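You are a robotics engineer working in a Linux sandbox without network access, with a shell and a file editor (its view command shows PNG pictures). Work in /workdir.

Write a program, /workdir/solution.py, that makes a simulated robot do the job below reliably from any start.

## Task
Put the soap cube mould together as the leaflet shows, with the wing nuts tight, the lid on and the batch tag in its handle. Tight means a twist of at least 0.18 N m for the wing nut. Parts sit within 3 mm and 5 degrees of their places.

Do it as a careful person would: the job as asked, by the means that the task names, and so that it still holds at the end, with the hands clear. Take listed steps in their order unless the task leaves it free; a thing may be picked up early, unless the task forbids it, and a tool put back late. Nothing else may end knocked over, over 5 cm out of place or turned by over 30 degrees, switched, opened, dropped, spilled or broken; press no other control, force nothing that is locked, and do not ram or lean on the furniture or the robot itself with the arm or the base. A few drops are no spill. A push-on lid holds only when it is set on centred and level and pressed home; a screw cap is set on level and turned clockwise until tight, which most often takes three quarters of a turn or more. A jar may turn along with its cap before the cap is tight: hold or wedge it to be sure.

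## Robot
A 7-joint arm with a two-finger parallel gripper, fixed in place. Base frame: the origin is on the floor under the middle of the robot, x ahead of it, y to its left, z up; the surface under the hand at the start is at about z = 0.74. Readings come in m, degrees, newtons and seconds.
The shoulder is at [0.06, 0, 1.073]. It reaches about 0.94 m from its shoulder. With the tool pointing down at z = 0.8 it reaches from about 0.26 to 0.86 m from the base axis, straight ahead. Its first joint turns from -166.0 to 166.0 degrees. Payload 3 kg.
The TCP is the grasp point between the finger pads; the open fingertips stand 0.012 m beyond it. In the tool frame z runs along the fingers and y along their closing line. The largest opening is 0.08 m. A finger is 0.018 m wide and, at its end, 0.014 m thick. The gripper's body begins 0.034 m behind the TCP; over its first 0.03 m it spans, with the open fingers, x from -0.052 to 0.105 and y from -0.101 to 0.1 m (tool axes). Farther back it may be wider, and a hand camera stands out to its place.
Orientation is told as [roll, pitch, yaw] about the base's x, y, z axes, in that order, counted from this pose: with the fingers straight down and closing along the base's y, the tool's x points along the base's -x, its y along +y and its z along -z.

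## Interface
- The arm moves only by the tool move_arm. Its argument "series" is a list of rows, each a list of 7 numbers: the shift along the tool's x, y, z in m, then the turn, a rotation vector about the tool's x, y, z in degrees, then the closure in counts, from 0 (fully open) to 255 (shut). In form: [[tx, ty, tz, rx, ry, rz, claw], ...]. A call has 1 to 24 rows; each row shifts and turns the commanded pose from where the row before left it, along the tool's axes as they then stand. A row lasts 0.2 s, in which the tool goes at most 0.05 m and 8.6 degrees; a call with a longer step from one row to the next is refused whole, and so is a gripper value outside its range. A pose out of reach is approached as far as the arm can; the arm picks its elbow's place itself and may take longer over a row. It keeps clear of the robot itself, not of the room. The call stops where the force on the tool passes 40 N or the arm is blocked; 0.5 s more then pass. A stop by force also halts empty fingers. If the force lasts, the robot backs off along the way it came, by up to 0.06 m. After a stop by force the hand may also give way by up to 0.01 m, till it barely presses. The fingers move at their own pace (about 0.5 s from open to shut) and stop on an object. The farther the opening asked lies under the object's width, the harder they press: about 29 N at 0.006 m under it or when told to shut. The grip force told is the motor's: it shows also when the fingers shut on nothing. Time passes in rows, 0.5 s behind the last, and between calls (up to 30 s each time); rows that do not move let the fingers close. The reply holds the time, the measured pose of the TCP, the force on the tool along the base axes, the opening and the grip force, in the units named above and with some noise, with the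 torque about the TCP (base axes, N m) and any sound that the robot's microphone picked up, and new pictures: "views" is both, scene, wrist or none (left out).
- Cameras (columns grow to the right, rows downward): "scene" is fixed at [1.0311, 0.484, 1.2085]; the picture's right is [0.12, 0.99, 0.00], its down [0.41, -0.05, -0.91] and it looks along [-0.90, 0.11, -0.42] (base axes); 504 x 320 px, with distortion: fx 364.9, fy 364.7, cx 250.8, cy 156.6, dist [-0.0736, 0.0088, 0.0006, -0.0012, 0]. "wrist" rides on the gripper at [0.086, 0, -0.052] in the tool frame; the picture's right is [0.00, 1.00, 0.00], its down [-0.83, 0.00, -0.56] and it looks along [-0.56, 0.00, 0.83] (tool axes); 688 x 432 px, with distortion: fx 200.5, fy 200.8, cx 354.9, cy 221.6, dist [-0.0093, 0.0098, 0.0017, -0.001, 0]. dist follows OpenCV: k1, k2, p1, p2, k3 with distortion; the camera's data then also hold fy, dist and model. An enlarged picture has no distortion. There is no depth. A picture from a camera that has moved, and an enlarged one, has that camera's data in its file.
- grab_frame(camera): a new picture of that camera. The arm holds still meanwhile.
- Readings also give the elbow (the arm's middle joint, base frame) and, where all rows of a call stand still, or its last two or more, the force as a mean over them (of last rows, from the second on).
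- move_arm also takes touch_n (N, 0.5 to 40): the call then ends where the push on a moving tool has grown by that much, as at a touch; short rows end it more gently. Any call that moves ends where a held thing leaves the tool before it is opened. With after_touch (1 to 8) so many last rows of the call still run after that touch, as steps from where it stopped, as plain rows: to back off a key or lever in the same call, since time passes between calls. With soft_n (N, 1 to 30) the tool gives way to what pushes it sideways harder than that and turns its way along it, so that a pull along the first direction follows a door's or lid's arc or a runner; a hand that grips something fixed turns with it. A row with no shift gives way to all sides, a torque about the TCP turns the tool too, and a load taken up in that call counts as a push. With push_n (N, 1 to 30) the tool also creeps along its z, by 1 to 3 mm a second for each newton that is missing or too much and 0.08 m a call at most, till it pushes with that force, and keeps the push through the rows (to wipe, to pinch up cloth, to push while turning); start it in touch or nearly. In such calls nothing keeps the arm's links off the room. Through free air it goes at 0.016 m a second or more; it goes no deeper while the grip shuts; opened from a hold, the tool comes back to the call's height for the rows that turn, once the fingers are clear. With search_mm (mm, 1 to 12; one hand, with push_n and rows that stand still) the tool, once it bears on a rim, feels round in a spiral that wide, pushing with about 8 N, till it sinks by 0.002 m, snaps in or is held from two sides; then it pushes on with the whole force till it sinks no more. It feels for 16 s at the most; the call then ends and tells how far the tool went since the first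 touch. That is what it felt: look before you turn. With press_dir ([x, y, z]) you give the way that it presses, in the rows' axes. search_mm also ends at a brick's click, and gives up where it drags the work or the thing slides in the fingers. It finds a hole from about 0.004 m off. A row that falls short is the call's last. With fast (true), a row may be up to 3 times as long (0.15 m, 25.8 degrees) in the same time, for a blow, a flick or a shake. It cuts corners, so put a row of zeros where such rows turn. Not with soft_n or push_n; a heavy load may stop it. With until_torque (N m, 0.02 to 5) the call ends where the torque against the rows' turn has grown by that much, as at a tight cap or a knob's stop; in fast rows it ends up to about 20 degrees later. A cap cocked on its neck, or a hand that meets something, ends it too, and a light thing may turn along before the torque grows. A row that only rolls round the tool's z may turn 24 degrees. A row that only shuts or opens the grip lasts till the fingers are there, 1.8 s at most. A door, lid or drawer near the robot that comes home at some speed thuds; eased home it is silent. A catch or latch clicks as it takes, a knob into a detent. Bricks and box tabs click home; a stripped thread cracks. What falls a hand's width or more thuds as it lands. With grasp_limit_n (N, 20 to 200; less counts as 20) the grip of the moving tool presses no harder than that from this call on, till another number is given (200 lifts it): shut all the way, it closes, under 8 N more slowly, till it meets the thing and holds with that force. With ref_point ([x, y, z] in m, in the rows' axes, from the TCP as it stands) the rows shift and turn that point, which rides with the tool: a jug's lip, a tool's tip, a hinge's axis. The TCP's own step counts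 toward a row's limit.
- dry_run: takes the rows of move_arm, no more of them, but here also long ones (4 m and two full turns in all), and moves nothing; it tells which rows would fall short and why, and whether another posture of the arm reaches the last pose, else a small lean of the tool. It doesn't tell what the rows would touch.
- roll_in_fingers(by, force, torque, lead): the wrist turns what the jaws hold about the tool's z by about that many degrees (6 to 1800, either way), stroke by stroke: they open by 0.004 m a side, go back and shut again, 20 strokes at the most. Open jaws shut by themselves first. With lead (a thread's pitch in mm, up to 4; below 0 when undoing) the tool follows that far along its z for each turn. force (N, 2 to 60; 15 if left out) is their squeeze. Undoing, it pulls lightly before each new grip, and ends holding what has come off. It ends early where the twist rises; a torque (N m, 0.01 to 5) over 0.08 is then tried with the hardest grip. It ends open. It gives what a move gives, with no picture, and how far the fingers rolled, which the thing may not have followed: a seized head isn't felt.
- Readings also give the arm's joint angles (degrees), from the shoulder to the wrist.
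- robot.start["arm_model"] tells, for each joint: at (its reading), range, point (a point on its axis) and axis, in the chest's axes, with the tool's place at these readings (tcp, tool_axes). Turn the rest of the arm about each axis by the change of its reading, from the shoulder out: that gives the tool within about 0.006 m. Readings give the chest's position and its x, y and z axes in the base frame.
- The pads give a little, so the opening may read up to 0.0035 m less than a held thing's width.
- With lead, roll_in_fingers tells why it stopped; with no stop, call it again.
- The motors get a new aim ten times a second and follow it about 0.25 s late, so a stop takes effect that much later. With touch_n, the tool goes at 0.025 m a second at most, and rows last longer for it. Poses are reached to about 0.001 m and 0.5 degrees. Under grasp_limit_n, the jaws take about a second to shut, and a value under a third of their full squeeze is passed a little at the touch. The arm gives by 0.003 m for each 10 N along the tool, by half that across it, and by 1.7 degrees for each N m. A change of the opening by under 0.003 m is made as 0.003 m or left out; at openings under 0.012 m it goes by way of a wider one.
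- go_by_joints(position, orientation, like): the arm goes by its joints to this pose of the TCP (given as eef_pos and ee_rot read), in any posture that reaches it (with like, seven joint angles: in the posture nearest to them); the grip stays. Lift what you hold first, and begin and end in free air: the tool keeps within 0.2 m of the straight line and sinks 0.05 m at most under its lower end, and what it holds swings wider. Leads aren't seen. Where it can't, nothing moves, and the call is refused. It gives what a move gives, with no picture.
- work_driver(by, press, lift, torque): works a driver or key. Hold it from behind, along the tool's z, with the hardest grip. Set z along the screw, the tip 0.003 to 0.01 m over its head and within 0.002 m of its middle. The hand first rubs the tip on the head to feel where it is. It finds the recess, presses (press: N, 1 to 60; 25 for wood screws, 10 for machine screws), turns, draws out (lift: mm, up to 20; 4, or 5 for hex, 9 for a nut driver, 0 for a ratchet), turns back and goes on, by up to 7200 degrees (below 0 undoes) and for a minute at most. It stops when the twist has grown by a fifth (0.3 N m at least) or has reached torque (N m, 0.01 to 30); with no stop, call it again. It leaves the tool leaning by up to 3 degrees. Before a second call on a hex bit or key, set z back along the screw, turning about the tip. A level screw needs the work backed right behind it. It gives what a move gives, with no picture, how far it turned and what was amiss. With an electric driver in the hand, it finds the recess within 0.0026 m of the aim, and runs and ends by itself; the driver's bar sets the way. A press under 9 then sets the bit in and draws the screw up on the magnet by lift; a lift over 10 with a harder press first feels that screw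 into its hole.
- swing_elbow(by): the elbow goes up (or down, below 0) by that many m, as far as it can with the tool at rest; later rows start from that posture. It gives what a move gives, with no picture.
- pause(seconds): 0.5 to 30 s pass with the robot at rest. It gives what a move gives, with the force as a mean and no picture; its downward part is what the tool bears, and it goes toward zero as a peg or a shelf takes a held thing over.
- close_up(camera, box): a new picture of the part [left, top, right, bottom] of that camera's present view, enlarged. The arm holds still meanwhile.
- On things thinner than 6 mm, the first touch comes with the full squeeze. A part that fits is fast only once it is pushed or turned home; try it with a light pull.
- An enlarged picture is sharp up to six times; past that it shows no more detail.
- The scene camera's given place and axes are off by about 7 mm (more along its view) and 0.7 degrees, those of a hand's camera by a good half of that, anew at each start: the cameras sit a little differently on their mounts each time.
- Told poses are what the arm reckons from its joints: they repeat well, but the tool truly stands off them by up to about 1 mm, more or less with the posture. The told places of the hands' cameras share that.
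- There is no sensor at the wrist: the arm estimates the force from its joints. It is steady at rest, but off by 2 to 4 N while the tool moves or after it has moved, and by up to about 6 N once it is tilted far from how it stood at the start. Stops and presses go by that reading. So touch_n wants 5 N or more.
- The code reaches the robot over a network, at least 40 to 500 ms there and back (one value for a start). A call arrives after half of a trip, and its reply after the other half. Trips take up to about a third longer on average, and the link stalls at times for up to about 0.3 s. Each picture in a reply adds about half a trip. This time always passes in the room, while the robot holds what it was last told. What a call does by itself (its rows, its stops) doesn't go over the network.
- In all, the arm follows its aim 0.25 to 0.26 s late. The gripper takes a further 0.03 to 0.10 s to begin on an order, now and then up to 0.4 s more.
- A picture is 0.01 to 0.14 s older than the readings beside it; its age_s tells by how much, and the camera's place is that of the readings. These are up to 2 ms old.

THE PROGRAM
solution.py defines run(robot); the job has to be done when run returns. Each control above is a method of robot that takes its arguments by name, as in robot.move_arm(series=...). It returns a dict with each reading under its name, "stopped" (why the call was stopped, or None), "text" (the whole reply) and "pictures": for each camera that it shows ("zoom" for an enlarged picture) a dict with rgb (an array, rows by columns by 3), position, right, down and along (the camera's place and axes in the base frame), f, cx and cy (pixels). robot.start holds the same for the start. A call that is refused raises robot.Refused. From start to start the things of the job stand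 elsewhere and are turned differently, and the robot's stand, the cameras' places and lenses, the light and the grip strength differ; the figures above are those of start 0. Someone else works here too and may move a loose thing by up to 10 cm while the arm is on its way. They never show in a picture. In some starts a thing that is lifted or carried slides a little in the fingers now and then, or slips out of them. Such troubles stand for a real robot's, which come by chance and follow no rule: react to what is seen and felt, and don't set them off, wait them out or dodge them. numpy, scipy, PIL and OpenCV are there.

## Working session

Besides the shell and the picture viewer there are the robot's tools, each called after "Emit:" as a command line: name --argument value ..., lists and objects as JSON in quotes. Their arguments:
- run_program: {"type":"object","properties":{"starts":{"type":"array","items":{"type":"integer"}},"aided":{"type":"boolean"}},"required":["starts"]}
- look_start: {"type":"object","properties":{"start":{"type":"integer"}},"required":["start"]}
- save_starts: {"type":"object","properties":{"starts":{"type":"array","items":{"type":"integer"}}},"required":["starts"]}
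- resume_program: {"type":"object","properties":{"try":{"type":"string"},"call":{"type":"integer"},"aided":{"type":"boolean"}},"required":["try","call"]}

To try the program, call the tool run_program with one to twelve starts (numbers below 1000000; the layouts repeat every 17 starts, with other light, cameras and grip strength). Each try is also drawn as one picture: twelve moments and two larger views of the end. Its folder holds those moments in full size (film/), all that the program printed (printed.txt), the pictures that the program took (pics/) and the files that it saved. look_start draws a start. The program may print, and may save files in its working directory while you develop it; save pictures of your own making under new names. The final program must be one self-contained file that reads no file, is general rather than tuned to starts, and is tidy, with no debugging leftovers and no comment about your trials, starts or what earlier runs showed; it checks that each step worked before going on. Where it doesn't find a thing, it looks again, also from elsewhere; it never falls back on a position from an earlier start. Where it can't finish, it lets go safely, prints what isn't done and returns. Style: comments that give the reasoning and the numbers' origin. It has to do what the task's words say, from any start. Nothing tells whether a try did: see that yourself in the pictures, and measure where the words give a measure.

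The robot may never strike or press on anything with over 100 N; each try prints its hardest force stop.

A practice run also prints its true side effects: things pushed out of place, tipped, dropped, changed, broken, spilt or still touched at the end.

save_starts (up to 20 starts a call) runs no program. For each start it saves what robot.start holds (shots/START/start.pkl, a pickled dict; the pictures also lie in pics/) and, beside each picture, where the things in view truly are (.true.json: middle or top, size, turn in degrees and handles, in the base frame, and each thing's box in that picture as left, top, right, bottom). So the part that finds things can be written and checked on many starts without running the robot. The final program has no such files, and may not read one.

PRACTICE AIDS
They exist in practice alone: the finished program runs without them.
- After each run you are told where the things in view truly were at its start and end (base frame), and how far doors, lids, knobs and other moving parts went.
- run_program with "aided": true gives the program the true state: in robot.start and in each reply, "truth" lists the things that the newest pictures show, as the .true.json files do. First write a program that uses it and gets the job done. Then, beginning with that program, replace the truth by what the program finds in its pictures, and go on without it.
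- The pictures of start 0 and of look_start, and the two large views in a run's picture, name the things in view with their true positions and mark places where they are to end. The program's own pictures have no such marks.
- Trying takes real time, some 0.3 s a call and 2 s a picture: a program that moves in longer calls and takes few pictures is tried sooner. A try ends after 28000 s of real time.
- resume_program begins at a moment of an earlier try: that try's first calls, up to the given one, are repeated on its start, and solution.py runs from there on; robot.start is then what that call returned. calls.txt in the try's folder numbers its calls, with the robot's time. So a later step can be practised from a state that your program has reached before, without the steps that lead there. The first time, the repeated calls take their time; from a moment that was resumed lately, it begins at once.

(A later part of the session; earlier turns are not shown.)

```bash
cd /workdir && wc -l src/*.py dev/*.py && cat src/a_head.py src/b_shapes.py
```

```text
   93 src/a_head.py
  250 src/b_shapes.py
  260 src/c_vision.py
  180 src/d_arm.py
   93 src/f_plan.py
  188 src/g_job.py
   17 dev/build.py
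   82 dev/dims.py
   52 dev/dv.py
   39 dev/lib0.py
   10 dev/log.py
   40 dev/meas.py
   11 dev/reach.py
   39 dev/rec.py
    7 dev/sf.py
   15 dev/show.py
   29 dev/t1.py
   10 dev/t10.py
   24 dev/t2.py
   10 dev/t3.py
   12 dev/t4.py
   10 dev/t5.py
    9 dev/t6.py
    6 dev/t7.py
   18 dev/t8.py
   14 dev/t9.py
   20 dev/x_aided.py
    9 dev/x_boot.py
   21 dev/x_survey.py
   13 dev/x_t.py
 1581 total
"""Puts the soap cube mould together in the order of its leaflet.

The fits between the parts are about half a millimetre, finer than the cameras' told places and the
arm's told pose. So every part is described by its edges (sizes measured on the kit), the hand camera
is calibrated on the mould's base, and before each insertion the held part and its seat are measured
in the same picture, where those errors cancel.

Lengths are in m and angles in degrees, except in the parts' drawings, which are in mm.
A pose is a 4 x 4 matrix in the robot's base frame.
"""
import functools
import itertools

import cv2
import numpy as np
from scipy import ndimage
from scipy.optimize import least_squares
from scipy.spatial import ConvexHull
from scipy.spatial.transform import Rotation

MM = 0.001
TABLE = 0.74  # the height of the table, as the task gives it


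# ---------------------------------------------------------------------------------------- poses

def pose(position=(0, 0, 0), rotation=None):
    matrix = np.eye(4)
    matrix[:3, 3] = position
    if rotation is not None:
        matrix[:3, :3] = rotation
    return matrix


def shift(x=0.0, y=0.0, z=0.0):
    return pose((x, y, z))


def turn(axis, degrees):
    return pose(rotation=Rotation.from_euler(axis, degrees, degrees=True).as_matrix())


def inv(matrix):
    return np.linalg.inv(matrix)


def from_step(step):
    """The pose of a step: three shifts and a rotation vector in degrees."""
    return pose(step[:3], Rotation.from_rotvec(step[3:], degrees=True).as_matrix())


def to_step(matrix):
    return np.r_[matrix[:3, 3], Rotation.from_matrix(matrix[:3, :3]).as_rotvec(degrees=True)]


def apply(matrix, points):
    return np.asarray(points) @ matrix[:3, :3].T + matrix[:3, 3]


def unit(vectors):
    return vectors / (np.linalg.norm(vectors, axis=-1, keepdims=True) + 1e-12)


def wrap(degrees, period=360):
    return (degrees + period / 2) % period - period / 2


def heading(vector):
    return np.degrees(np.arctan2(vector[1], vector[0]))


def yaw_of(matrix):
    return heading(matrix[:3, 0])


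def tilt_of(matrix):
    return np.degrees(np.arccos(np.clip(matrix[2, 2], -1, 1)))


def standing(position, yaw):
    return pose(position) @ turn('z', yaw)


def raised(matrix, height):
    return shift(z=height) @ matrix


def distance(a, b):
    return np.linalg.norm(a[:3, 3] - b[:3, 3])


DOWN = turn('y', 180)  # the tool's axes at roll = pitch = yaw = 0


# ------------------------------------------------------------------------------ the parts' drawings

class Shape:
    """A thing as a camera sees it: pieces of edge, round rods, and convex solids that hide edges.

    It is drawn in mm, with the origin in the middle of its foot, x along it and z up.
    """
    FACES = 12  # every solid is padded to this many faces, so that all are tested in one array

    def __init__(self, name, size, piece=7.0):
        self.name, self.size, self.piece = name, np.array(size) * MM, piece
        self.points, self.reaches = np.zeros((0, 3)), np.zeros((0, 3))
        self.solids, self.rods = np.zeros((0, self.FACES, 4)), []

    def line(self, a, b):
        a, b = np.array(a, float), np.array(b, float)
        count = max(1, round(np.linalg.norm(b - a) / self.piece))
        along = (np.arange(count)[:, None] + 0.5) / count
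        self._add(a + along * (b - a), np.tile(0.3 * (b - a) / count, (count, 1)))

    def loop(self, corners):
        for a, b in zip(corners, [*corners[1:], corners[0]]):
            self.line(a, b)

    def rectangle(self, half_x, half_y, z, y=0.0):
        self.loop([(i * half_x, y + j * half_y, z) for i, j in ((1, 1), (-1, 1), (-1, -1), (1, -1))])

    def ring(self, centre, radius, count=12):
        angle = (np.arange(count) + 0.5) * 2 * np.pi / count
        spoke = radius * np.c_[np.cos(angle), np.sin(angle), 0 * angle]
        self._add(centre + spoke, 0.12 * np.cross((0, 0, 1), spoke))

    def solid(self, corners):
        # 0.15 mm undersize, so that a solid doesn't hide its own visible edges.
        faces = np.unique(ConvexHull(np.array(corners, float)).equations.round(5), axis=0)
        faces[:, 3] = (faces[:, 3] + 0.15) * MM
        self.solids = np.concatenate([self.solids, [np.resize(faces, (self.FACES, 4))]])

    def block(self, xs, ys, zs):
        self.solid(list(itertools.product(xs, ys, zs)))

    def prism(self, xs, ys, zs):
        """A block with all its edges."""
        self.block(xs, ys, zs)
        for a, b in itertools.combinations(itertools.product(xs, ys, zs), 2):
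            if np.count_nonzero(np.subtract(a, b)) == 1:
                self.line(a, b)

    def box(self, half_x, half_y, low, high):
        self.prism((-half_x, half_x), (-half_y, half_y), (low, high))

    def rod(self, x, y, heights, radii):
        """An upright cylinder or cone: where its outline lies depends on the camera."""
        angles = np.arange(10) * np.pi / 5
        self.solid([(x + r * np.cos(a), y + r * np.sin(a), z) for z, r in zip(heights, radii) for a in angles])
        count = max(2, round((heights[1] - heights[0]) / self.piece))
        for part in (np.arange(count) + 0.5) / count:
            z, radius = (np.interp(part, (0, 1), ends) for ends in (heights, radii))
            self.rods.append(np.array([x, y, z, radius, 0.3 * (heights[1] - heights[0]) / count]) * MM)

    def _add(self, points, reaches):
        self.points = np.r_[self.points, points * MM]
        self.reaches = np.r_[self.reaches, reaches * MM]

    def edges(self, eye):
        """The middles and half lengths of all pieces of edge, for a camera at `eye` (shape's frame)."""
        if not self.rods:
            return self.points, self.reaches
        rods = np.array(self.rods)
        side = unit(np.cross((0, 0, 1), eye - rods[:, :3])) * rods[:, 3:4]
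        up = rods[:, 4:] * (0, 0, 1)
        return np.r_[self.points, rods[:, :3] + side, rods[:, :3] - side], np.r_[self.reaches, up, up]

    def corners(self):
        x, y, z = self.size
        return np.array(list(itertools.product((-x / 2, x / 2), (-y / 2, y / 2), (0, z))))


CROSS_X = (-61.1, -20.4, 20.4, 61.1)  # where the short dividers stand: five cells along the mould
CROSS_Y = (-20.5, 20.5)               # where the long dividers stand: three cells across it
STUD_X, STUD_Y, STUD_TOP = 124.7, 70.0, 68.5
END_GROOVE_X = 106.2                  # the middle of the grooves that take the short walls
WALL_HEIGHT, BAR_HEIGHT, BASE_HEIGHT, LINER = 50.0, 10.0, 20.0, 0.7
RIB_HEIGHT, LID_HEIGHT, SLOT_DEPTH = 6.0, 36.0, 16.0
HUB_HEIGHT, THROAT = 10.1, 4.0


def slot(x):
    """A divider's slot: 4 mm wide, with a 6.6 mm mouth. (mouth, side, side, mouth) along x."""
    return x - 3.3, x - 2, x + 2, x + 3.3


def teeth(half, cuts):
    """What is left between the cuts, each as (mouth, side, side, mouth) along x."""
    return np.r_[-half, -half, np.ravel(cuts), half, half].reshape(-1, 4)[:, [1, 0, 3, 2]]


def draw_wall(name, length, thickness, cuts, depth):
    """A wall with upright grooves in its -y face; they widen in their top 4 mm."""
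    shape = Shape(name, (length, thickness, WALL_HEIGHT))
    half, back, top, throat = length / 2, thickness / 2, WALL_HEIGHT, WALL_HEIGHT - THROAT
    floor = depth - back
    shape.block((-half, half), (floor, back), (0, top))
    outline = [(half, back, top), (-half, back, top)]
    for mouth_0, side_0, side_1, mouth_1 in teeth(half, cuts):
        profile = ((side_0, 0), (side_0, throat), (mouth_0, top), (mouth_1, top), (side_1, throat), (side_1, 0))
        shape.solid([(x, y, z) for x, z in profile for y in (-back, floor + 1)])
        outline += [(mouth_0, floor, top), (mouth_0, -back, top), (mouth_1, -back, top), (mouth_1, floor, top)]
        shape.line((side_0, -back, 0), (side_1, -back, 0))
        for side, mouth in ((side_0, mouth_0), (side_1, mouth_1)):
            shape.line((side, -back, 0), (side, -back, throat))
            shape.line((side, -back, throat), (mouth, -back, top))
            if side != mouth:
                shape.line((side, -back, throat), (side, floor, throat))
    shape.loop(outline)
    shape.line((-half, back, 0), (half, back, 0))
    for x in (-half, half):
        shape.line((x, back, 0), (x, back, top))
        shape.line((x, back, 0), (x, -back, 0))
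    return shape


def draw_long_wall():
    wide = (98.3, 99.6, 112.75, 112.75)  # only its inner side has a lead-in
    shape = draw_wall('long wall', 276, 20, [[-x for x in wide[::-1]], *map(slot, CROSS_X), wide], 6.0)
    for x in (-STUD_X, STUD_X):
        shape.ring((x, 0, WALL_HEIGHT), 4.6)
    return shape


def draw_divider(name, length, crossings, slots_up):
    """A 3 mm plate, 44 mm high, slotted to half its height."""
    shape = Shape(name, (length, 3, 44))
    half = length / 2
    spine, rim = (0, 44) if slots_up else (44, 0)
    throat = rim + (-3 if slots_up else 3)
    shape.block((-half, half), (-1.5, 1.5), (spine, 22))
    outline = [(half, spine), (-half, spine)]
    for mouth_0, side_0, side_1, mouth_1 in teeth(half, [slot(x) for x in crossings]):
        shape.block((mouth_0, mouth_1), (-1.5, 1.5), (spine, rim))
        outline += [(side_0, 22), (side_0, throat), (mouth_0, rim), (mouth_1, rim), (side_1, throat), (side_1, 22)]
    for y in (-1.5, 1.5):
        shape.loop([(x, y, z) for x, z in outline])
    for x, z in outline:
        if z == 44:
            shape.line((x, -1.5, z), (x, 1.5, z))
    return shape


def draw_plain(name, size, piece=7.0):
    shape = Shape(name, size, piece)
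    shape.box(size[0] / 2, size[1] / 2, 0, size[2])
    return shape


def draw_bar():
    shape = draw_plain('clamp bar', (172, 35.8, BAR_HEIGHT))
    for x in (-STUD_Y, STUD_Y):
        shape.ring((x, 0, BAR_HEIGHT), 4.8)
    return shape


def draw_base():
    """Unlike the others it has its origin in its top face, on which the mould is built."""
    shape = Shape('base', (290, 180, STUD_TOP))
    shape.box(144.8, 89.8, -16.5, 0)
    shape.rectangle(100.15, 60.15, LINER)
    for x, y in itertools.product((-STUD_X, STUD_X), (-STUD_Y, STUD_Y)):
        shape.rod(x, y, (0, STUD_TOP - 1), (4, 4))
        shape.ring((x, y, STUD_TOP), 3, 8)
    return shape


def draw_lid():
    """The pane is clear: it hides nothing, and the ribs under it show."""
    shape = Shape('lid', (209, 160, LID_HEIGHT))
    for z in (RIB_HEIGHT, RIB_HEIGHT + 4):
        shape.rectangle(104.5, 79.9, z)
    for y in (-53.4, 53.4):
        shape.rectangle(98.2, 4.9, RIB_HEIGHT, y)
    shape.box(46, 9.5, RIB_HEIGHT + 4, LID_HEIGHT)
    shape.rectangle(38, 2.65, LID_HEIGHT)
    return shape


def draw_nut():
    shape = Shape('wing nut', (33, 17, 19), piece=3.0)
    shape.rod(0, 0, (0, HUB_HEIGHT), (8.3, 7.5))
    for z, radius in ((0, 8.3), (HUB_HEIGHT, 7.5)):
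        shape.ring((0, 0, z), radius, 16)
        shape.ring((0, 0, z), 4.25)
    wing = ((6.7, HUB_HEIGHT), (10.6, 19.0), (14.4, 19.0), (16.5, 14.4), (13.8, 6.2), (8.0, 3.2))
    for side in (-1, 1):
        shape.solid([(side * x, y, z) for x, z in wing for y in (-1.7, 1.7)])
        for (x0, z0), (x1, z1) in zip(wing, wing[1:]):
            shape.line((side * x1, -1.7, z1), (side * x1, 1.7, z1))
            for y in (-1.7, 1.7):
                shape.line((side * x0, y, z0), (side * x1, y, z1))
    return shape


BASE = draw_base()
LONG_WALL = draw_long_wall()
SHORT_WALL = draw_wall('short wall', 129.7, 11.7, [slot(y) for y in CROSS_Y], 4.5)
LONG_DIVIDER = draw_divider('long divider', 207, CROSS_X, slots_up=True)
SHORT_DIVIDER = draw_divider('short divider', 130, CROSS_Y, slots_up=False)
BAR = draw_bar()
LID = draw_lid()
TAG = draw_plain('batch tag', (74, 2.2, 50), piece=5.0)
NUT = draw_nut()


@functools.lru_cache
def draw_hand(opening):
    """The fingers, the body and the camera on its stalk, in the tool's frame; the opening is in mm."""
    shape = Shape('hand', (0, 0, 0))
    inner = opening / 2
    for side in (-1, 1):
        shape.prism((-9.3, 9.3), (side * inner, side * (inner + 14.5)), (-7, 12.3))
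        shape.solid([(x, side * (inner + y), z)
                     for x in (-11, 11) for y, z in ((8, -6), (15, -6), (27, -27), (27, -34), (10, -34))])
    shape.prism((-21, 21), (-101, 101), (-42, -34))
    shape.prism((-32, 32), (-101, 101), (-110, -42))
    shape.prism((-52, -32), (-25, 25), (-110, -45))
    shape.prism((32, 105), (-45, 45), (-90, -38))
    return shape


class Part:
    """A shape at a place. Of a part in the mould, `seat` is the place where it belongs."""

    def __init__(self, shape, place, seat=None):
        self.shape, self.place, self.seat = shape, place, seat

    def corners(self):
        return apply(self.place, self.shape.corners())

    def solids(self):
        """The solids as faces (a, b, c, d); inside is where all of a solid's faces give less than zero."""
        return self.shape.solids @ inv(self.place)

    def gap_to(self, others):
        """About the least distance to the other parts."""
        def least(part, solids):
            points = apply(part.place, part.shape.points)
            depths = (points @ solids[..., :3].reshape(-1, 3).T).reshape(len(points), -1, Shape.FACES) + solids[..., 3]
            return depths.max(axis=2).min()

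        return min((min(least(self, other.solids()), least(other, self.solids())) for other in others), default=1.0)
```

```bash
cd /workdir && cat src/c_vision.py
```

```text
# --------------------------------------------------------------------------- pictures and edge fits

def told_camera(picture):
    axes = np.array([picture['right'], picture['down'], picture['along']]).T
    return pose(picture['position'], Rotation.from_matrix(axes).as_matrix())


class View:
    """A picture with its camera's pose, the tool's pose at the time, and the hand's bulk in it."""

    def __init__(self, picture, camera, tool=None, opening=0.0):
        self.rgb = np.asarray(picture['rgb'], np.float32)
        self.focal = np.array([picture['f'], picture.get('fy', picture['f'])])
        self.centre = np.array([picture['cx'], picture['cy']])
        self.dist = picture.get('dist')
        self.extent = np.array(self.rgb.shape[1::-1])
        self.camera, self.tool = camera, tool
        self.hand = np.zeros((0, Shape.FACES, 4))
        if tool is not None:
            # 1 mm oversize, so that no edge of the hand is taken for a part's.
            solids = Part(draw_hand(round(opening / MM)), tool).solids() - (0, 0, 0, MM)
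            self.hand = solids[(solids @ camera[:, 3]).max(axis=1) > 0]

    @property
    def eye(self):
        return self.camera[:3, 3]

    def project(self, points):
        local = (np.asarray(points) - self.eye) @ self.camera[:3, :3]
        # What lies behind the camera is thrown far out of the picture.
        xy = np.where(local[..., 2:] > 0.005, local[..., :2] / np.maximum(local[..., 2:], 0.005), 9.0)
        if self.dist is not None:
            k1, k2, p1, p2 = self.dist[:4]
            x, y = xy[..., 0], xy[..., 1]
            r = np.minimum(x * x + y * y, 2.0 * np.sum((self.extent / 2 / self.focal) ** 2))
            gain = 1 + k1 * r + k2 * r * r
            xy = np.stack([x * gain + 2 * p1 * x * y + p2 * (r + 2 * x * x),
                           y * gain + 2 * p2 * x * y + p1 * (r + 2 * y * y)], -1)
        return xy * self.focal + self.centre

    def inside(self, pixels, margin=2):
        return np.all((pixels > margin) & (pixels < self.extent - 1 - margin), axis=-1)

    def sample(self, pixels):
        """Colours at a two-dimensional array of pixels."""
        return cv2.remap(self.rgb, pixels.astype(np.float32), None, cv2.INTER_LINEAR, borderMode=cv2.BORDER_REPLICATE)

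    def hidden(self, points, solids):
        """Which points have one of the solids between them and the camera."""
        if not len(solids):
            return np.zeros(len(points), bool)
        start = (solids[..., :3] @ self.eye + solids[..., 3]).astype(np.float32)
        rate = ((points - self.eye) @ solids[..., :3].reshape(-1, 3).T).astype(np.float32).reshape(-1, *start.shape)
        crossing = -start / np.where(np.abs(rate) < 1e-9, np.float32(1e-9), rate)
        enter = np.where(rate <= -1e-9, crossing, 0).max(axis=2)
        leave = np.where(rate > -1e-9, crossing, 1).min(axis=2)
        return (np.maximum(enter, 0) < np.minimum(leave, 1)).any(axis=1)


class Edges:
    """The visible edge pieces of some parts in one view, and the colour steps found across each."""
    STEP = 0.5      # px between the samples of a profile
    FAINT = 0.012   # colour change per px, as a part of the brightness, that is just told from grain

    def __init__(self, view, parts, others, reach):
        self.view = view
        points, reaches, owners = [], [], []
        for index, part in enumerate(parts):
            middles, halves = part.shape.edges(apply(inv(part.place), view.eye))
            points.append(apply(part.place, middles))
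            reaches.append(halves @ part.place[:3, :3].T)
            owners.append(np.full(len(middles), index))
        points, reaches, owners = (np.concatenate(each) for each in (points, reaches, owners))
        pixels = view.project(points)
        along = view.project(points + reaches) - pixels
        keep = view.inside(pixels, 4) & (np.linalg.norm(along, axis=1) > 0.25)
        solids = np.concatenate([view.hand, *(part.solids() for part in [*parts, *others])])
        keep[keep] = ~view.hidden(points[keep], solids)
        self.points, self.pixels, self.owners, along = points[keep], pixels[keep], owners[keep], along[keep]
        self.normals = unit(along[:, ::-1] * (1, -1))
        self.pixel_size = np.linalg.norm(self.points - view.eye, axis=1) / view.focal[0]
        if keep.any():
            self._find_steps(along, min(60, 3 + reach / self.pixel_size.min()))

    def _find_steps(self, along, span):
        count = int(span / self.STEP) + 4
        self.offsets = np.arange(-count, count + 1) * self.STEP
        across = self.pixels[:, None] + self.offsets[:, None] * self.normals[:, None]
        profile = np.mean([self.view.sample(across + part * along[:, None]) for part in np.linspace(-1, 1, 5)], axis=0)
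        slope = np.linalg.norm(ndimage.gaussian_filter1d(profile, 1.4, axis=1, order=1), axis=2) / self.STEP
        contrast = slope / (np.linalg.norm(profile, axis=2) + 40)
        before, after = np.roll(slope, 1, axis=1), np.roll(slope, -1, axis=1)
        peak = (slope > before) & (slope >= after) & (contrast > 0.5 * self.FAINT) & self.view.inside(across)
        peak[:, [0, -1]] = False
        # A parabola through three samples places each step to about a twentieth of a pixel.
        self.steps = self.offsets + 0.5 * self.STEP * (before - after) / np.minimum(before - 2 * slope + after, -1e-6)
        self.strength = np.where(peak, contrast ** 2 / (contrast ** 2 + (2 * self.FAINT) ** 2), 0)

    def jacobian(self, pivot):
        """How many px each piece moves across itself for a step (m, degrees) made in the pivot's frame."""
        local = apply(inv(pivot), self.points)
        moves = [np.tile(axis, (len(local), 1)) for axis in np.eye(3)]
        moves += [np.cross(axis, local) * np.pi / 180 for axis in np.eye(3)]
        tiny = 1e-5
        return np.stack([np.sum((self.view.project(self.points + tiny * move @ pivot[:3, :3].T) - self.pixels)
                                * self.normals, axis=1) / tiny for move in moves], axis=1)

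    def votes(self, steps, jacobian, blur):
        """For each step, the sum of the strengths found where it would move the pieces."""
        moving = np.any(jacobian, axis=1)
        width = np.maximum(0.7, blur / self.pixel_size[moving, None]) / self.STEP
        strength, table = self.strength[moving], self.strength[moving]
        for k in range(1, min(int(2.5 * width.max(initial=0)) + 1, len(self.offsets))):
            weight = np.exp(-0.5 * (k / width) ** 2)
            table[:, k:] = np.maximum(table[:, k:], weight * strength[:, :-k])
            table[:, :-k] = np.maximum(table[:, :-k], weight * strength[:, k:])
        moved = steps @ jacobian[moving].T.astype(np.float32)
        index = np.clip(np.rint((moved - self.offsets[0]) / self.STEP).astype(np.int32), 0, len(self.offsets) - 1)
        return table[np.arange(len(table)), index].sum(axis=-1)

    def match(self, moved, width):
        """The best step near each expected move: its distance from there (px) and its weight."""
        gaps = self.steps - moved[:, None]
        weights = self.strength * np.exp(-0.5 * np.minimum(gaps / np.reshape(width, (-1, 1)), 20) ** 2)
        rows, best = np.arange(len(moved)), weights.argmax(axis=1)
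        return np.where(weights[rows, best] > 0, gaps[rows, best], 0), weights[rows, best]


class Freedom:
    """A way in which some parts may be off together, in all views or in just one.

    `spread` is how far (m, degrees, along and about the pivot's axes) they may be expected to be off;
    a zero holds that direction. `search` is how far to try every pose first, which keeps a row of like
    edges from catching the fit.
    """

    def __init__(self, parts, spread, search=None, pivot=None, view=None):
        self.parts, self.view, self.search = parts, view, search
        self.pivot = parts[0].place if pivot is None else pivot
        self.spread = np.maximum(spread, 1e-7)
        self.step = np.zeros(6)

    @property
    def motion(self):
        return self.pivot @ from_step(self.step) @ inv(self.pivot)

    def moves(self, part, view):
        return part in self.parts and self.view in (None, view)


class Fit:
    """Moves parts by their freedoms until their edges lie on the colour steps in the views.

    The freedoms are searched in their order; `others` only hide edges.
    """

    def __init__(self, views, freedoms, others=()):
        self.views, self.freedoms, self.others = views, freedoms, others
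        self.parts = list(dict.fromkeys(part for freedom in freedoms for part in freedom.parts))
        self.owners, self.weights = np.zeros(0, int), np.zeros(0)
        for freedom in freedoms:
            if freedom.search is not None:
                self._search(freedom)
        for slack in (0.8 * MM, 0.25 * MM):
            self._settle(slack)

    def place_of(self, part, view=None):
        place = part.place
        for freedom in reversed(self.freedoms):
            if freedom.moves(part, view):
                place = freedom.motion @ place
        return place

    def found(self, parts):
        """How many visible edge pieces of these parts were found, and how many there are."""
        mine = np.isin(self.owners, [self.parts.index(part) for part in parts])
        return self.weights[mine].sum(), mine.sum()

    def support_of(self, parts):
        """The share of their visible edges that was found, 0 to 1; a handful of edges proves nothing."""
        found, count = self.found(parts)
        return found / max(count, 20)

    @property
    def place(self):
        return self.place_of(self.parts[0])

    @property
    def support(self):
        return self.support_of(self.parts)

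    def _edges(self, reach, freedoms):
        """For each view: the edges, and how they move with these freedoms."""
        for view in self.views:
            edges = Edges(view, [Part(part.shape, self.place_of(part, view)) for part in self.parts], self.others, reach)
            if len(edges.points):
                moved = (np.array([freedom.moves(part, view) for part in self.parts]) for freedom in freedoms)
                yield edges, np.hstack([edges.jacobian(freedom.motion @ freedom.pivot) * mask[edges.owners, None]
                                        for freedom, mask in zip(freedoms, moved)])

    def _search(self, freedom):
        arm = max(np.linalg.norm(part.shape.size[:2]) / 2 for part in freedom.parts) * np.pi / 180
        lengths = np.array(freedom.search) * (1, 1, 1, arm, arm, arm)
        # A grid of some 4000 poses, evenly spaced in what they move the edges by.
        pitch = max(0.3 * MM, (np.prod(2 * lengths[lengths > 0]) / 4000) ** (1 / np.count_nonzero(lengths)))
        axes = [np.linspace(-far, far, 2 * int(np.ceil(length / pitch)) + 1) for far, length in zip(freedom.search, lengths)]
        grid = np.stack(np.meshgrid(*axes), -1).reshape(-1, 6).astype(np.float32)
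        votes = -0.5 * np.sum((grid / freedom.spread) ** 2, axis=1)
        for edges, jacobian in self._edges(np.linalg.norm(lengths), [freedom]):
            votes += edges.votes(grid, jacobian, 0.6 * pitch)
        freedom.step = grid[np.argmax(votes)].astype(float)

    def _settle(self, slack):
        found = list(self._edges(3 * slack, self.freedoms))
        if not found:
            return
        steps = np.concatenate([freedom.step for freedom in self.freedoms])
        prior = np.diag(np.concatenate([freedom.spread for freedom in self.freedoms]) ** -2.0)
        change = np.zeros_like(steps)
        for narrowing in (1.5, 1.0, 1.0, 0.8, 0.7, 0.7):
            normal, pull = prior.copy(), -prior @ (steps + change)
            for edges, jacobian in found:
                gaps, weights = edges.match(jacobian @ change, narrowing * np.hypot(0.8, slack / edges.pixel_size))
                # A step is placed to 0.4 px and drawn to 0.1 mm; neighbours share their errors, hence the 4.
                weights = weights / (4 * (0.4 ** 2 + (0.1 * MM / edges.pixel_size) ** 2))
                normal += (jacobian.T * weights) @ jacobian
                pull += (jacobian.T * weights) @ gaps
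            change += np.linalg.solve(normal, pull)
        for freedom, step, doubt in zip(self.freedoms, change.reshape(-1, 6), np.diag(np.linalg.inv(normal)).reshape(-1, 6)):
            freedom.step, freedom.doubt = to_step(from_step(freedom.step) @ from_step(step)), np.sqrt(doubt)
        self.owners = np.concatenate([edges.owners for edges, _ in found])
        self.weights = np.concatenate([edges.match(jacobian @ change, np.hypot(1.0, 0.4 * MM / edges.pixel_size))[1]
                                       for edges, jacobian in found])


def fit_part(part, views, spread, search=None, others=()):
    return Fit(views, [Freedom([part], spread, search)], others)


def calibrate(views, base, mount):
    """The hand camera's true pose on the tool and the base's pose, from views of the base."""
    sightings = []
    for view in views:
        fit = fit_part(Part(BASE, base), [view], (0.01, 0.01, 0.01, 1, 1, 2), (0.01, 0.01, 0.008, 0, 0, 1.5))
        fit = fit_part(Part(BASE, fit.place), [view], (0.005, 0.005, 0.005, 1, 1, 1), (0.002, 0.002, 0, 0.6, 0.6, 0))
        if fit.support > 0.5:
            sightings.append((view.tool, inv(view.camera) @ fit.place))
    if len(sightings) < 4:
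        raise Trouble('the base was not seen well enough')

    def misfits(steps):
        # The arm stands about 0.5 mm and 0.1 degree off its told pose; the camera 4 mm and 0.4 degree off its own.
        place, camera = base @ from_step(steps[:6]), mount @ from_step(steps[6:])
        offsets = [to_step(inv(tool) @ place @ inv(seen) @ inv(camera)) for tool, seen in sightings]
        return np.r_[np.ravel(offsets / np.repeat((0.5 * MM, 0.1), 3)), steps[6:] / np.repeat((4 * MM, 0.4), 3)]

    result = least_squares(misfits, np.zeros(12), x_scale=np.tile(np.repeat((MM, 0.1), 3), 2), loss='soft_l1')
    dbg('  mount', mmdeg(result.x[6:]), 'base', (base @ from_step(result.x[:6]))[:3, 3] * 1e3, 'tilt', tilt_of(base @ from_step(result.x[:6])), 'rms', np.std(result.fun), np.abs(result.fun).max())
    return base @ from_step(result.x[:6]), mount @ from_step(result.x[6:])
```

```bash
cd /workdir && cat src/d_arm.py src/f_plan.py
```

```text
# ---------------------------------------------------------------------------------------- the arm

class Trouble(Exception):
    """A step that didn't work."""


def tool_pose(position, yaw):
    """The tool pointing straight down; its hand camera then looks along `yaw`."""
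    return standing(position, yaw) @ DOWN


def tool_yaw(tool):
    return yaw_of(tool @ DOWN)


class Arm:
    """Motion in the base frame, and the cameras' pictures as views."""
    ROW_SHIFT, ROW_TURN = 0.045, 8.0  # a little under what a row may do
    WIDEST = 0.08
    # From the arm's model: shoulder to wrist at full stretch, wrist to the last axis, and along that to the TCP.
    STRETCH, WRIST_OFFSET, HAND_LENGTH = 0.7194, 0.088, 0.207
    # A held wall hangs 50 mm under the TCP and a move by joints may sink 50 mm; the studs are 97 mm high.
    TRAVEL_HEIGHT = TABLE + 0.21

    def __init__(self, robot):
        self.robot, self.claw = robot, 0
        self._read(robot.start)
        self.aim = self.tool  # the commanded pose, from which the rows count
        model = robot.start['arm_model']
        self.shoulder = np.array(robot.start['chest position']) + model['point'][0]
        self.wrist_range = model['range'][6]
        self.lenses = robot.start['pictures']
        self.told_mount = inv(self.tool) @ told_camera(self.lenses['wrist'])
        # The hand camera in the tool's frame and the scene camera in the base frame; both are calibrated later.
        self.mount, self.room_camera = self.told_mount, told_camera(self.lenses['scene'])

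    def _read(self, reply):
        self.tool = pose(reply['eef_pos'], Rotation.from_euler('xyz', reply['ee_rot'], degrees=True).as_matrix()) @ DOWN
        self.force, self.torque = np.array(reply['wrist_force']), np.array(reply['wrist_torque'])
        self.opening, self.joints = reply['gripper_width'], np.array(reply['joint angles'])
        self.reply = reply
        stopped = reply['stopped'] or ('a row fell short' if 'out of reach' in reply['text'] else None)
        if stopped:
            dbg('   stopped:', stopped[:70], self.force, self.torque, self.opening * 1e3)
            self.aim = self.tool
        return stopped

    def call(self, control, **arguments):
        try:
            return getattr(self.robot, control)(**arguments)
        except self.robot.Refused as refusal:
            raise Trouble(f'{control} was refused: {refusal}') from None

    # What the arm can reach

    def spare_reach(self, tool):
        """How far the arm is from its full stretch; below zero the pose is out of reach."""
        to_last_joint = tool[:3, 3] - self.HAND_LENGTH * tool[:3, 2] - self.shoulder
        along = to_last_joint @ tool[:3, 2]
        across = np.sqrt(to_last_joint @ to_last_joint - along ** 2)
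        return self.STRETCH - np.hypot(along, across - self.WRIST_OFFSET)

    def bearing(self, point):
        return heading(point - self.shoulder)

    def wrist_angle(self, tool):
        """The last joint's angle with the elbow straight up, within the turn that centres on its range."""
        middle = np.mean(self.wrist_range)
        return middle + wrap(self.bearing(tool[:3, 3]) - tool_yaw(tool) - middle)

    def wrist_room(self, tool):
        """Degrees that the last joint has left to its nearer stop."""
        angle = self.wrist_angle(tool)
        return min(angle - self.wrist_range[0], self.wrist_range[1] - angle)

    def reaches(self, tool):
        """Poses are still met to 0.5 mm at 1.5 mm from full stretch."""
        return self.spare_reach(tool) > 1.5 * MM and self.wrist_room(tool) > 6

    def within_reach(self, tool):
        """The pose, drawn in towards the shoulder as far as that is needed."""
        inward = turn('z', self.bearing(tool[:3, 3]))[:3, 0] * -MM
        while self.spare_reach(tool) < 2 * MM:
            tool = shift(*inward) @ tool
        return tool

    def overhead(self, tool):
        return self.within_reach(raised(tool, max(0.0, self.TRAVEL_HEIGHT - tool[2, 3])))

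    # Motion

    def fly(self, target):
        """A move through free air, by the joints; it always ends with the elbow up."""
        like = [self.bearing(target[:3, 3]), 25, 0, 105, 0, 50, self.wrist_angle(target)]
        orientation = Rotation.from_matrix((target @ DOWN)[:3, :3]).as_euler('xyz', degrees=True)
        stopped = self._read(self.call('go_by_joints', position=target[:3, 3].tolist(),
                                       orientation=orientation.tolist(), like=[float(angle) for angle in like]))
        self.aim = self.tool
        return stopped

    def rows(self, steps, **options):
        """Runs steps that count in the tool's own frame. Returns why the arm stopped, if it did."""
        for first in range(0, len(steps), 24):
            batch = steps[first:first + 24]
            reply = self.call('move_arm', series=[[*map(float, step), self.claw] for step in batch], **options)
            for step in batch:
                self.aim = self.aim @ from_step(step)
            stopped = self._read(reply)
            if stopped:
                return stopped
        return None

    def follow(self, path, rest=0, **options):
        """One row for each pose. Rows of rest at the end let the arm settle from 0.7 mm to 0.3 mm."""
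        steps = [to_step(inv(a) @ b) for a, b in zip([self.aim, *path], path)]
        return self.rows(steps + [np.zeros(6)] * rest, **options)

    def move(self, *targets, speed=0.15, **options):
        """Straight moves from one target to the next."""
        path = [self.aim]
        for target in targets:
            start, whole = path[-1], to_step(inv(path[-1]) @ target)
            count = int(max(1, np.ceil(np.linalg.norm(whole[:3]) / min(self.ROW_SHIFT, 0.2 * speed)),
                            np.ceil(np.linalg.norm(whole[3:]) / self.ROW_TURN)))
            path += [start @ from_step(whole * (k + 1) / count) for k in range(count)]
        return self.follow(path[1:], **options)

    def rise(self):
        if self.aim[2, 3] < self.TRAVEL_HEIGHT - 0.005:
            return self.move(self.overhead(self.aim))
        return None

    def travel(self, target):
        """Up, across and down to a pose in free air."""
        above = self.overhead(target)
        stopped = self.rise() or self.fly(above) or self.move(target, rest=1)
        if stopped:
            raise Trouble(f'the arm was stopped on its way: {stopped}')

    def settle(self, target):
        """Takes out what the arm is still off by. It ignores changes under 0.5 mm and 0.3 degrees,
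        so a small correction goes by way of a pose 2 mm back and turned by a degree."""
        for _ in range(2):
            error = to_step(inv(self.tool) @ target)
            dbg('   settle', mmdeg(error))
            if np.linalg.norm(error[:3]) < 0.35 * MM and np.linalg.norm(error[3:]) < 0.15:
                return
            aim = self.aim @ from_step(error)
            self.follow([aim @ shift(z=-2 * MM) @ turn('z', 1.2), aim], rest=1)

    def jaws(self, opening, **options):
        self.claw = int(np.clip(round(255 * (1 - opening / self.WIDEST)), 0, 255))
        self.rows([np.zeros(6)], **options)

    # Pictures

    def _picture(self, name, camera, points):
        """A picture, enlarged as far as it still shows these points (six times at the most)."""
        whole = View(self.lenses[name], camera)
        pixels = np.clip(whole.project(points), 0, whole.extent)
        low, high = pixels.min(axis=0), pixels.max(axis=0)
        half = whole.extent / 2 * np.clip(np.max((high - low + 12) / whole.extent), 1 / 6, 1)
        middle = np.clip((low + high) / 2, half, whole.extent - half)
        return self.call('close_up', camera=name, box=np.r_[middle - half, middle + half].tolist())['pictures']['zoom']

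    def look(self, points):
        picture = self._picture('wrist', self.tool @ self.mount, points)
        tool = told_camera(picture) @ inv(self.told_mount)
        return View(picture, tool @ self.mount, tool, self.opening)

    def look_from_room(self, points):
        return View(self._picture('scene', self.room_camera, points), self.room_camera, self.tool, self.opening)

    def viewpoint(self, point, yaw, away, lean=0.0, slant=20.0):
        """The tool's pose from which the hand camera sees a point `slant` degrees ahead of straight down."""
        tool = turn('z', yaw) @ turn('y', lean) @ DOWN
        sight = (turn('z', yaw) @ turn('y', -slant))[:3, :3] @ (0, 0, -away)
        return self.within_reach(shift(*(point - sight - tool[:3, :3] @ self.mount[:3, 3])) @ tool)


# ------------------------------------------------------------------------------- seats and grasps

BOTH_WAYS = (np.eye(4), turn('z', 180))


class Seat:
    """Where a part belongs on the base (mm, degrees), the kind of part that guides it there, and the
    height at which it meets that guide. A part without grooves may go in either way round."""

    def __init__(self, shape, position, yaw, guide, entry, either_way=False):
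        self.shape, self.guide, self.entry = shape, guide, (entry - position[2]) * MM
        self.place = standing(np.array(position) * MM, yaw)
        self.ways = BOTH_WAYS if either_way else BOTH_WAYS[:1]


LID_LEVEL = WALL_HEIGHT - RIB_HEIGHT
# The leaflet's steps. Of a pair the far one goes first. The short walls aim 0.3 mm inward, at the lead-in.
WALLS_AND_DIVIDERS = [
    *(Seat(LONG_WALL, (0, side * STUD_Y, 0), 90 - 90 * side, BASE, STUD_TOP) for side in (1, -1)),
    *(Seat(SHORT_WALL, (side * (END_GROOVE_X - 0.3), 0, 0), -90 * side, LONG_WALL, WALL_HEIGHT) for side in (1, -1)),
    *(Seat(LONG_DIVIDER, (0, y, LINER), 0, SHORT_WALL, WALL_HEIGHT, True) for y in CROSS_Y[::-1]),
    *(Seat(SHORT_DIVIDER, (x, 0, LINER), 90, LONG_WALL, WALL_HEIGHT, True) for x in CROSS_X)]
BARS = [Seat(BAR, (side * STUD_X, 0, WALL_HEIGHT), 90, BASE, STUD_TOP, True) for side in (1, -1)]
NUTS = [Seat(NUT, (i * STUD_X, j * STUD_Y, WALL_HEIGHT + BAR_HEIGHT), 0, BASE, STUD_TOP)
        for i, j in ((1, 1), (-1, -1), (-1, 1), (1, -1))]
LID_AND_TAG = [Seat(LID, (0, 0, LID_LEVEL), 0, BASE, WALL_HEIGHT + BAR_HEIGHT, True),
               Seat(TAG, (0, 0, LID_LEVEL + LID_HEIGHT - SLOT_DEPTH), 0, LID, LID_LEVEL + LID_HEIGHT, True)]

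# How each part is held (mm): the width between the pads, the TCP's height over the part's foot, and how
# far off the middle the grasp may be. The pads lie 12 to 17 mm deep; on a bar they stay over the short wall.
HOLDS = {LONG_WALL: (20, 45, 30), SHORT_WALL: (11.7, 46, 45), LONG_DIVIDER: (3, 42, 88), SHORT_DIVIDER: (3, 42, 40),
         BAR: (35.8, 13.7, 20), LID: (19, 30, 30), TAG: (2.2, 48, 20)}
RACKED, RACK_LEAN = (LONG_DIVIDER, SHORT_DIVIDER, TAG), 7


class Grasp:
    """The tool on a part: `along` it from its middle, the camera at one end or the other, pitched about
    the closing line. For more reach it may come rolled over; the part then lines up with the pads."""

    def __init__(self, shape, along, end, pitch, roll):
        self.along, self.pitch, self.roll = along, pitch, roll
        self.width, height, _ = np.array(HOLDS[shape]) * MM
        self.opening = self.width + 11 * MM
        self.shape, self.end, self.height = shape, end, height

    @property
    def tool(self):
        """The tool in the frame of the part that it holds."""
        return shift(self.along, 0, self.height) @ turn('y', self.pitch) @ turn('z', self.end) @ DOWN

    def at(self, place):
        """The tool's pose for taking the part. A plate leans with it, about the middle of its rack's slot."""
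        lean = np.clip(self.roll, -RACK_LEAN, RACK_LEAN) if self.shape in RACKED else 0
        leaning = place @ shift(z=4 * MM) @ turn('x', lean) @ shift(z=self.height - 4 * MM)
        return leaning @ turn('x', self.roll - lean) @ shift(z=-self.height) @ self.tool

    def awkwardness(self):
        return (self.along / 0.04) ** 2 + (self.pitch / 9) ** 2 + (self.roll / 3) ** 2


@functools.lru_cache
def grasps_for(shape):
    """All grasps, the plainest first."""
    rolls = range(-16, 17, 2) if shape is not BAR else (0,)
    grid = itertools.product(np.linspace(-1, 1, 11) * HOLDS[shape][2] * MM, (0, 180), range(-24, 25, 4), rolls)
    return sorted((Grasp(shape, *choice) for choice in grid), key=Grasp.awkwardness)


def hand_gap(tool, opening, parts):
    near = [part for part in parts if distance(part.place, tool) < 0.3]
    return Part(draw_hand(round(opening / MM)), tool).gap_to(near)


def grasps_on(arm, part, around):
    """The grasps on a part that the arm reaches with the hand clear of the parts around."""
    for grasp in grasps_for(part.shape):
        tool = grasp.at(part.place)
        if arm.reaches(tool) and hand_gap(tool, grasp.opening, around) > 1.5 * MM:
            yield grasp


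def plan(arm, part, target, ways, entry, around):
    """The plainest grasp that also serves at the target, with the way round that the part goes there."""
    # Of two ways round, the one with the smaller swing keeps the part's ends off the surroundings.
    ways = sorted(ways, key=lambda way: abs(wrap(yaw_of(target @ way) - yaw_of(part.place))))
    for grasp in grasps_on(arm, part, around):
        for way in ways:
            tool = target @ way @ grasp.tool
            if arm.reaches(tool) and arm.reaches(raised(tool, entry + 5 * MM)) and hand_gap(tool, grasp.opening, around) > MM:
                return grasp, way
    raise Trouble(f'no grasp on the {part.shape.name} is within reach')
```

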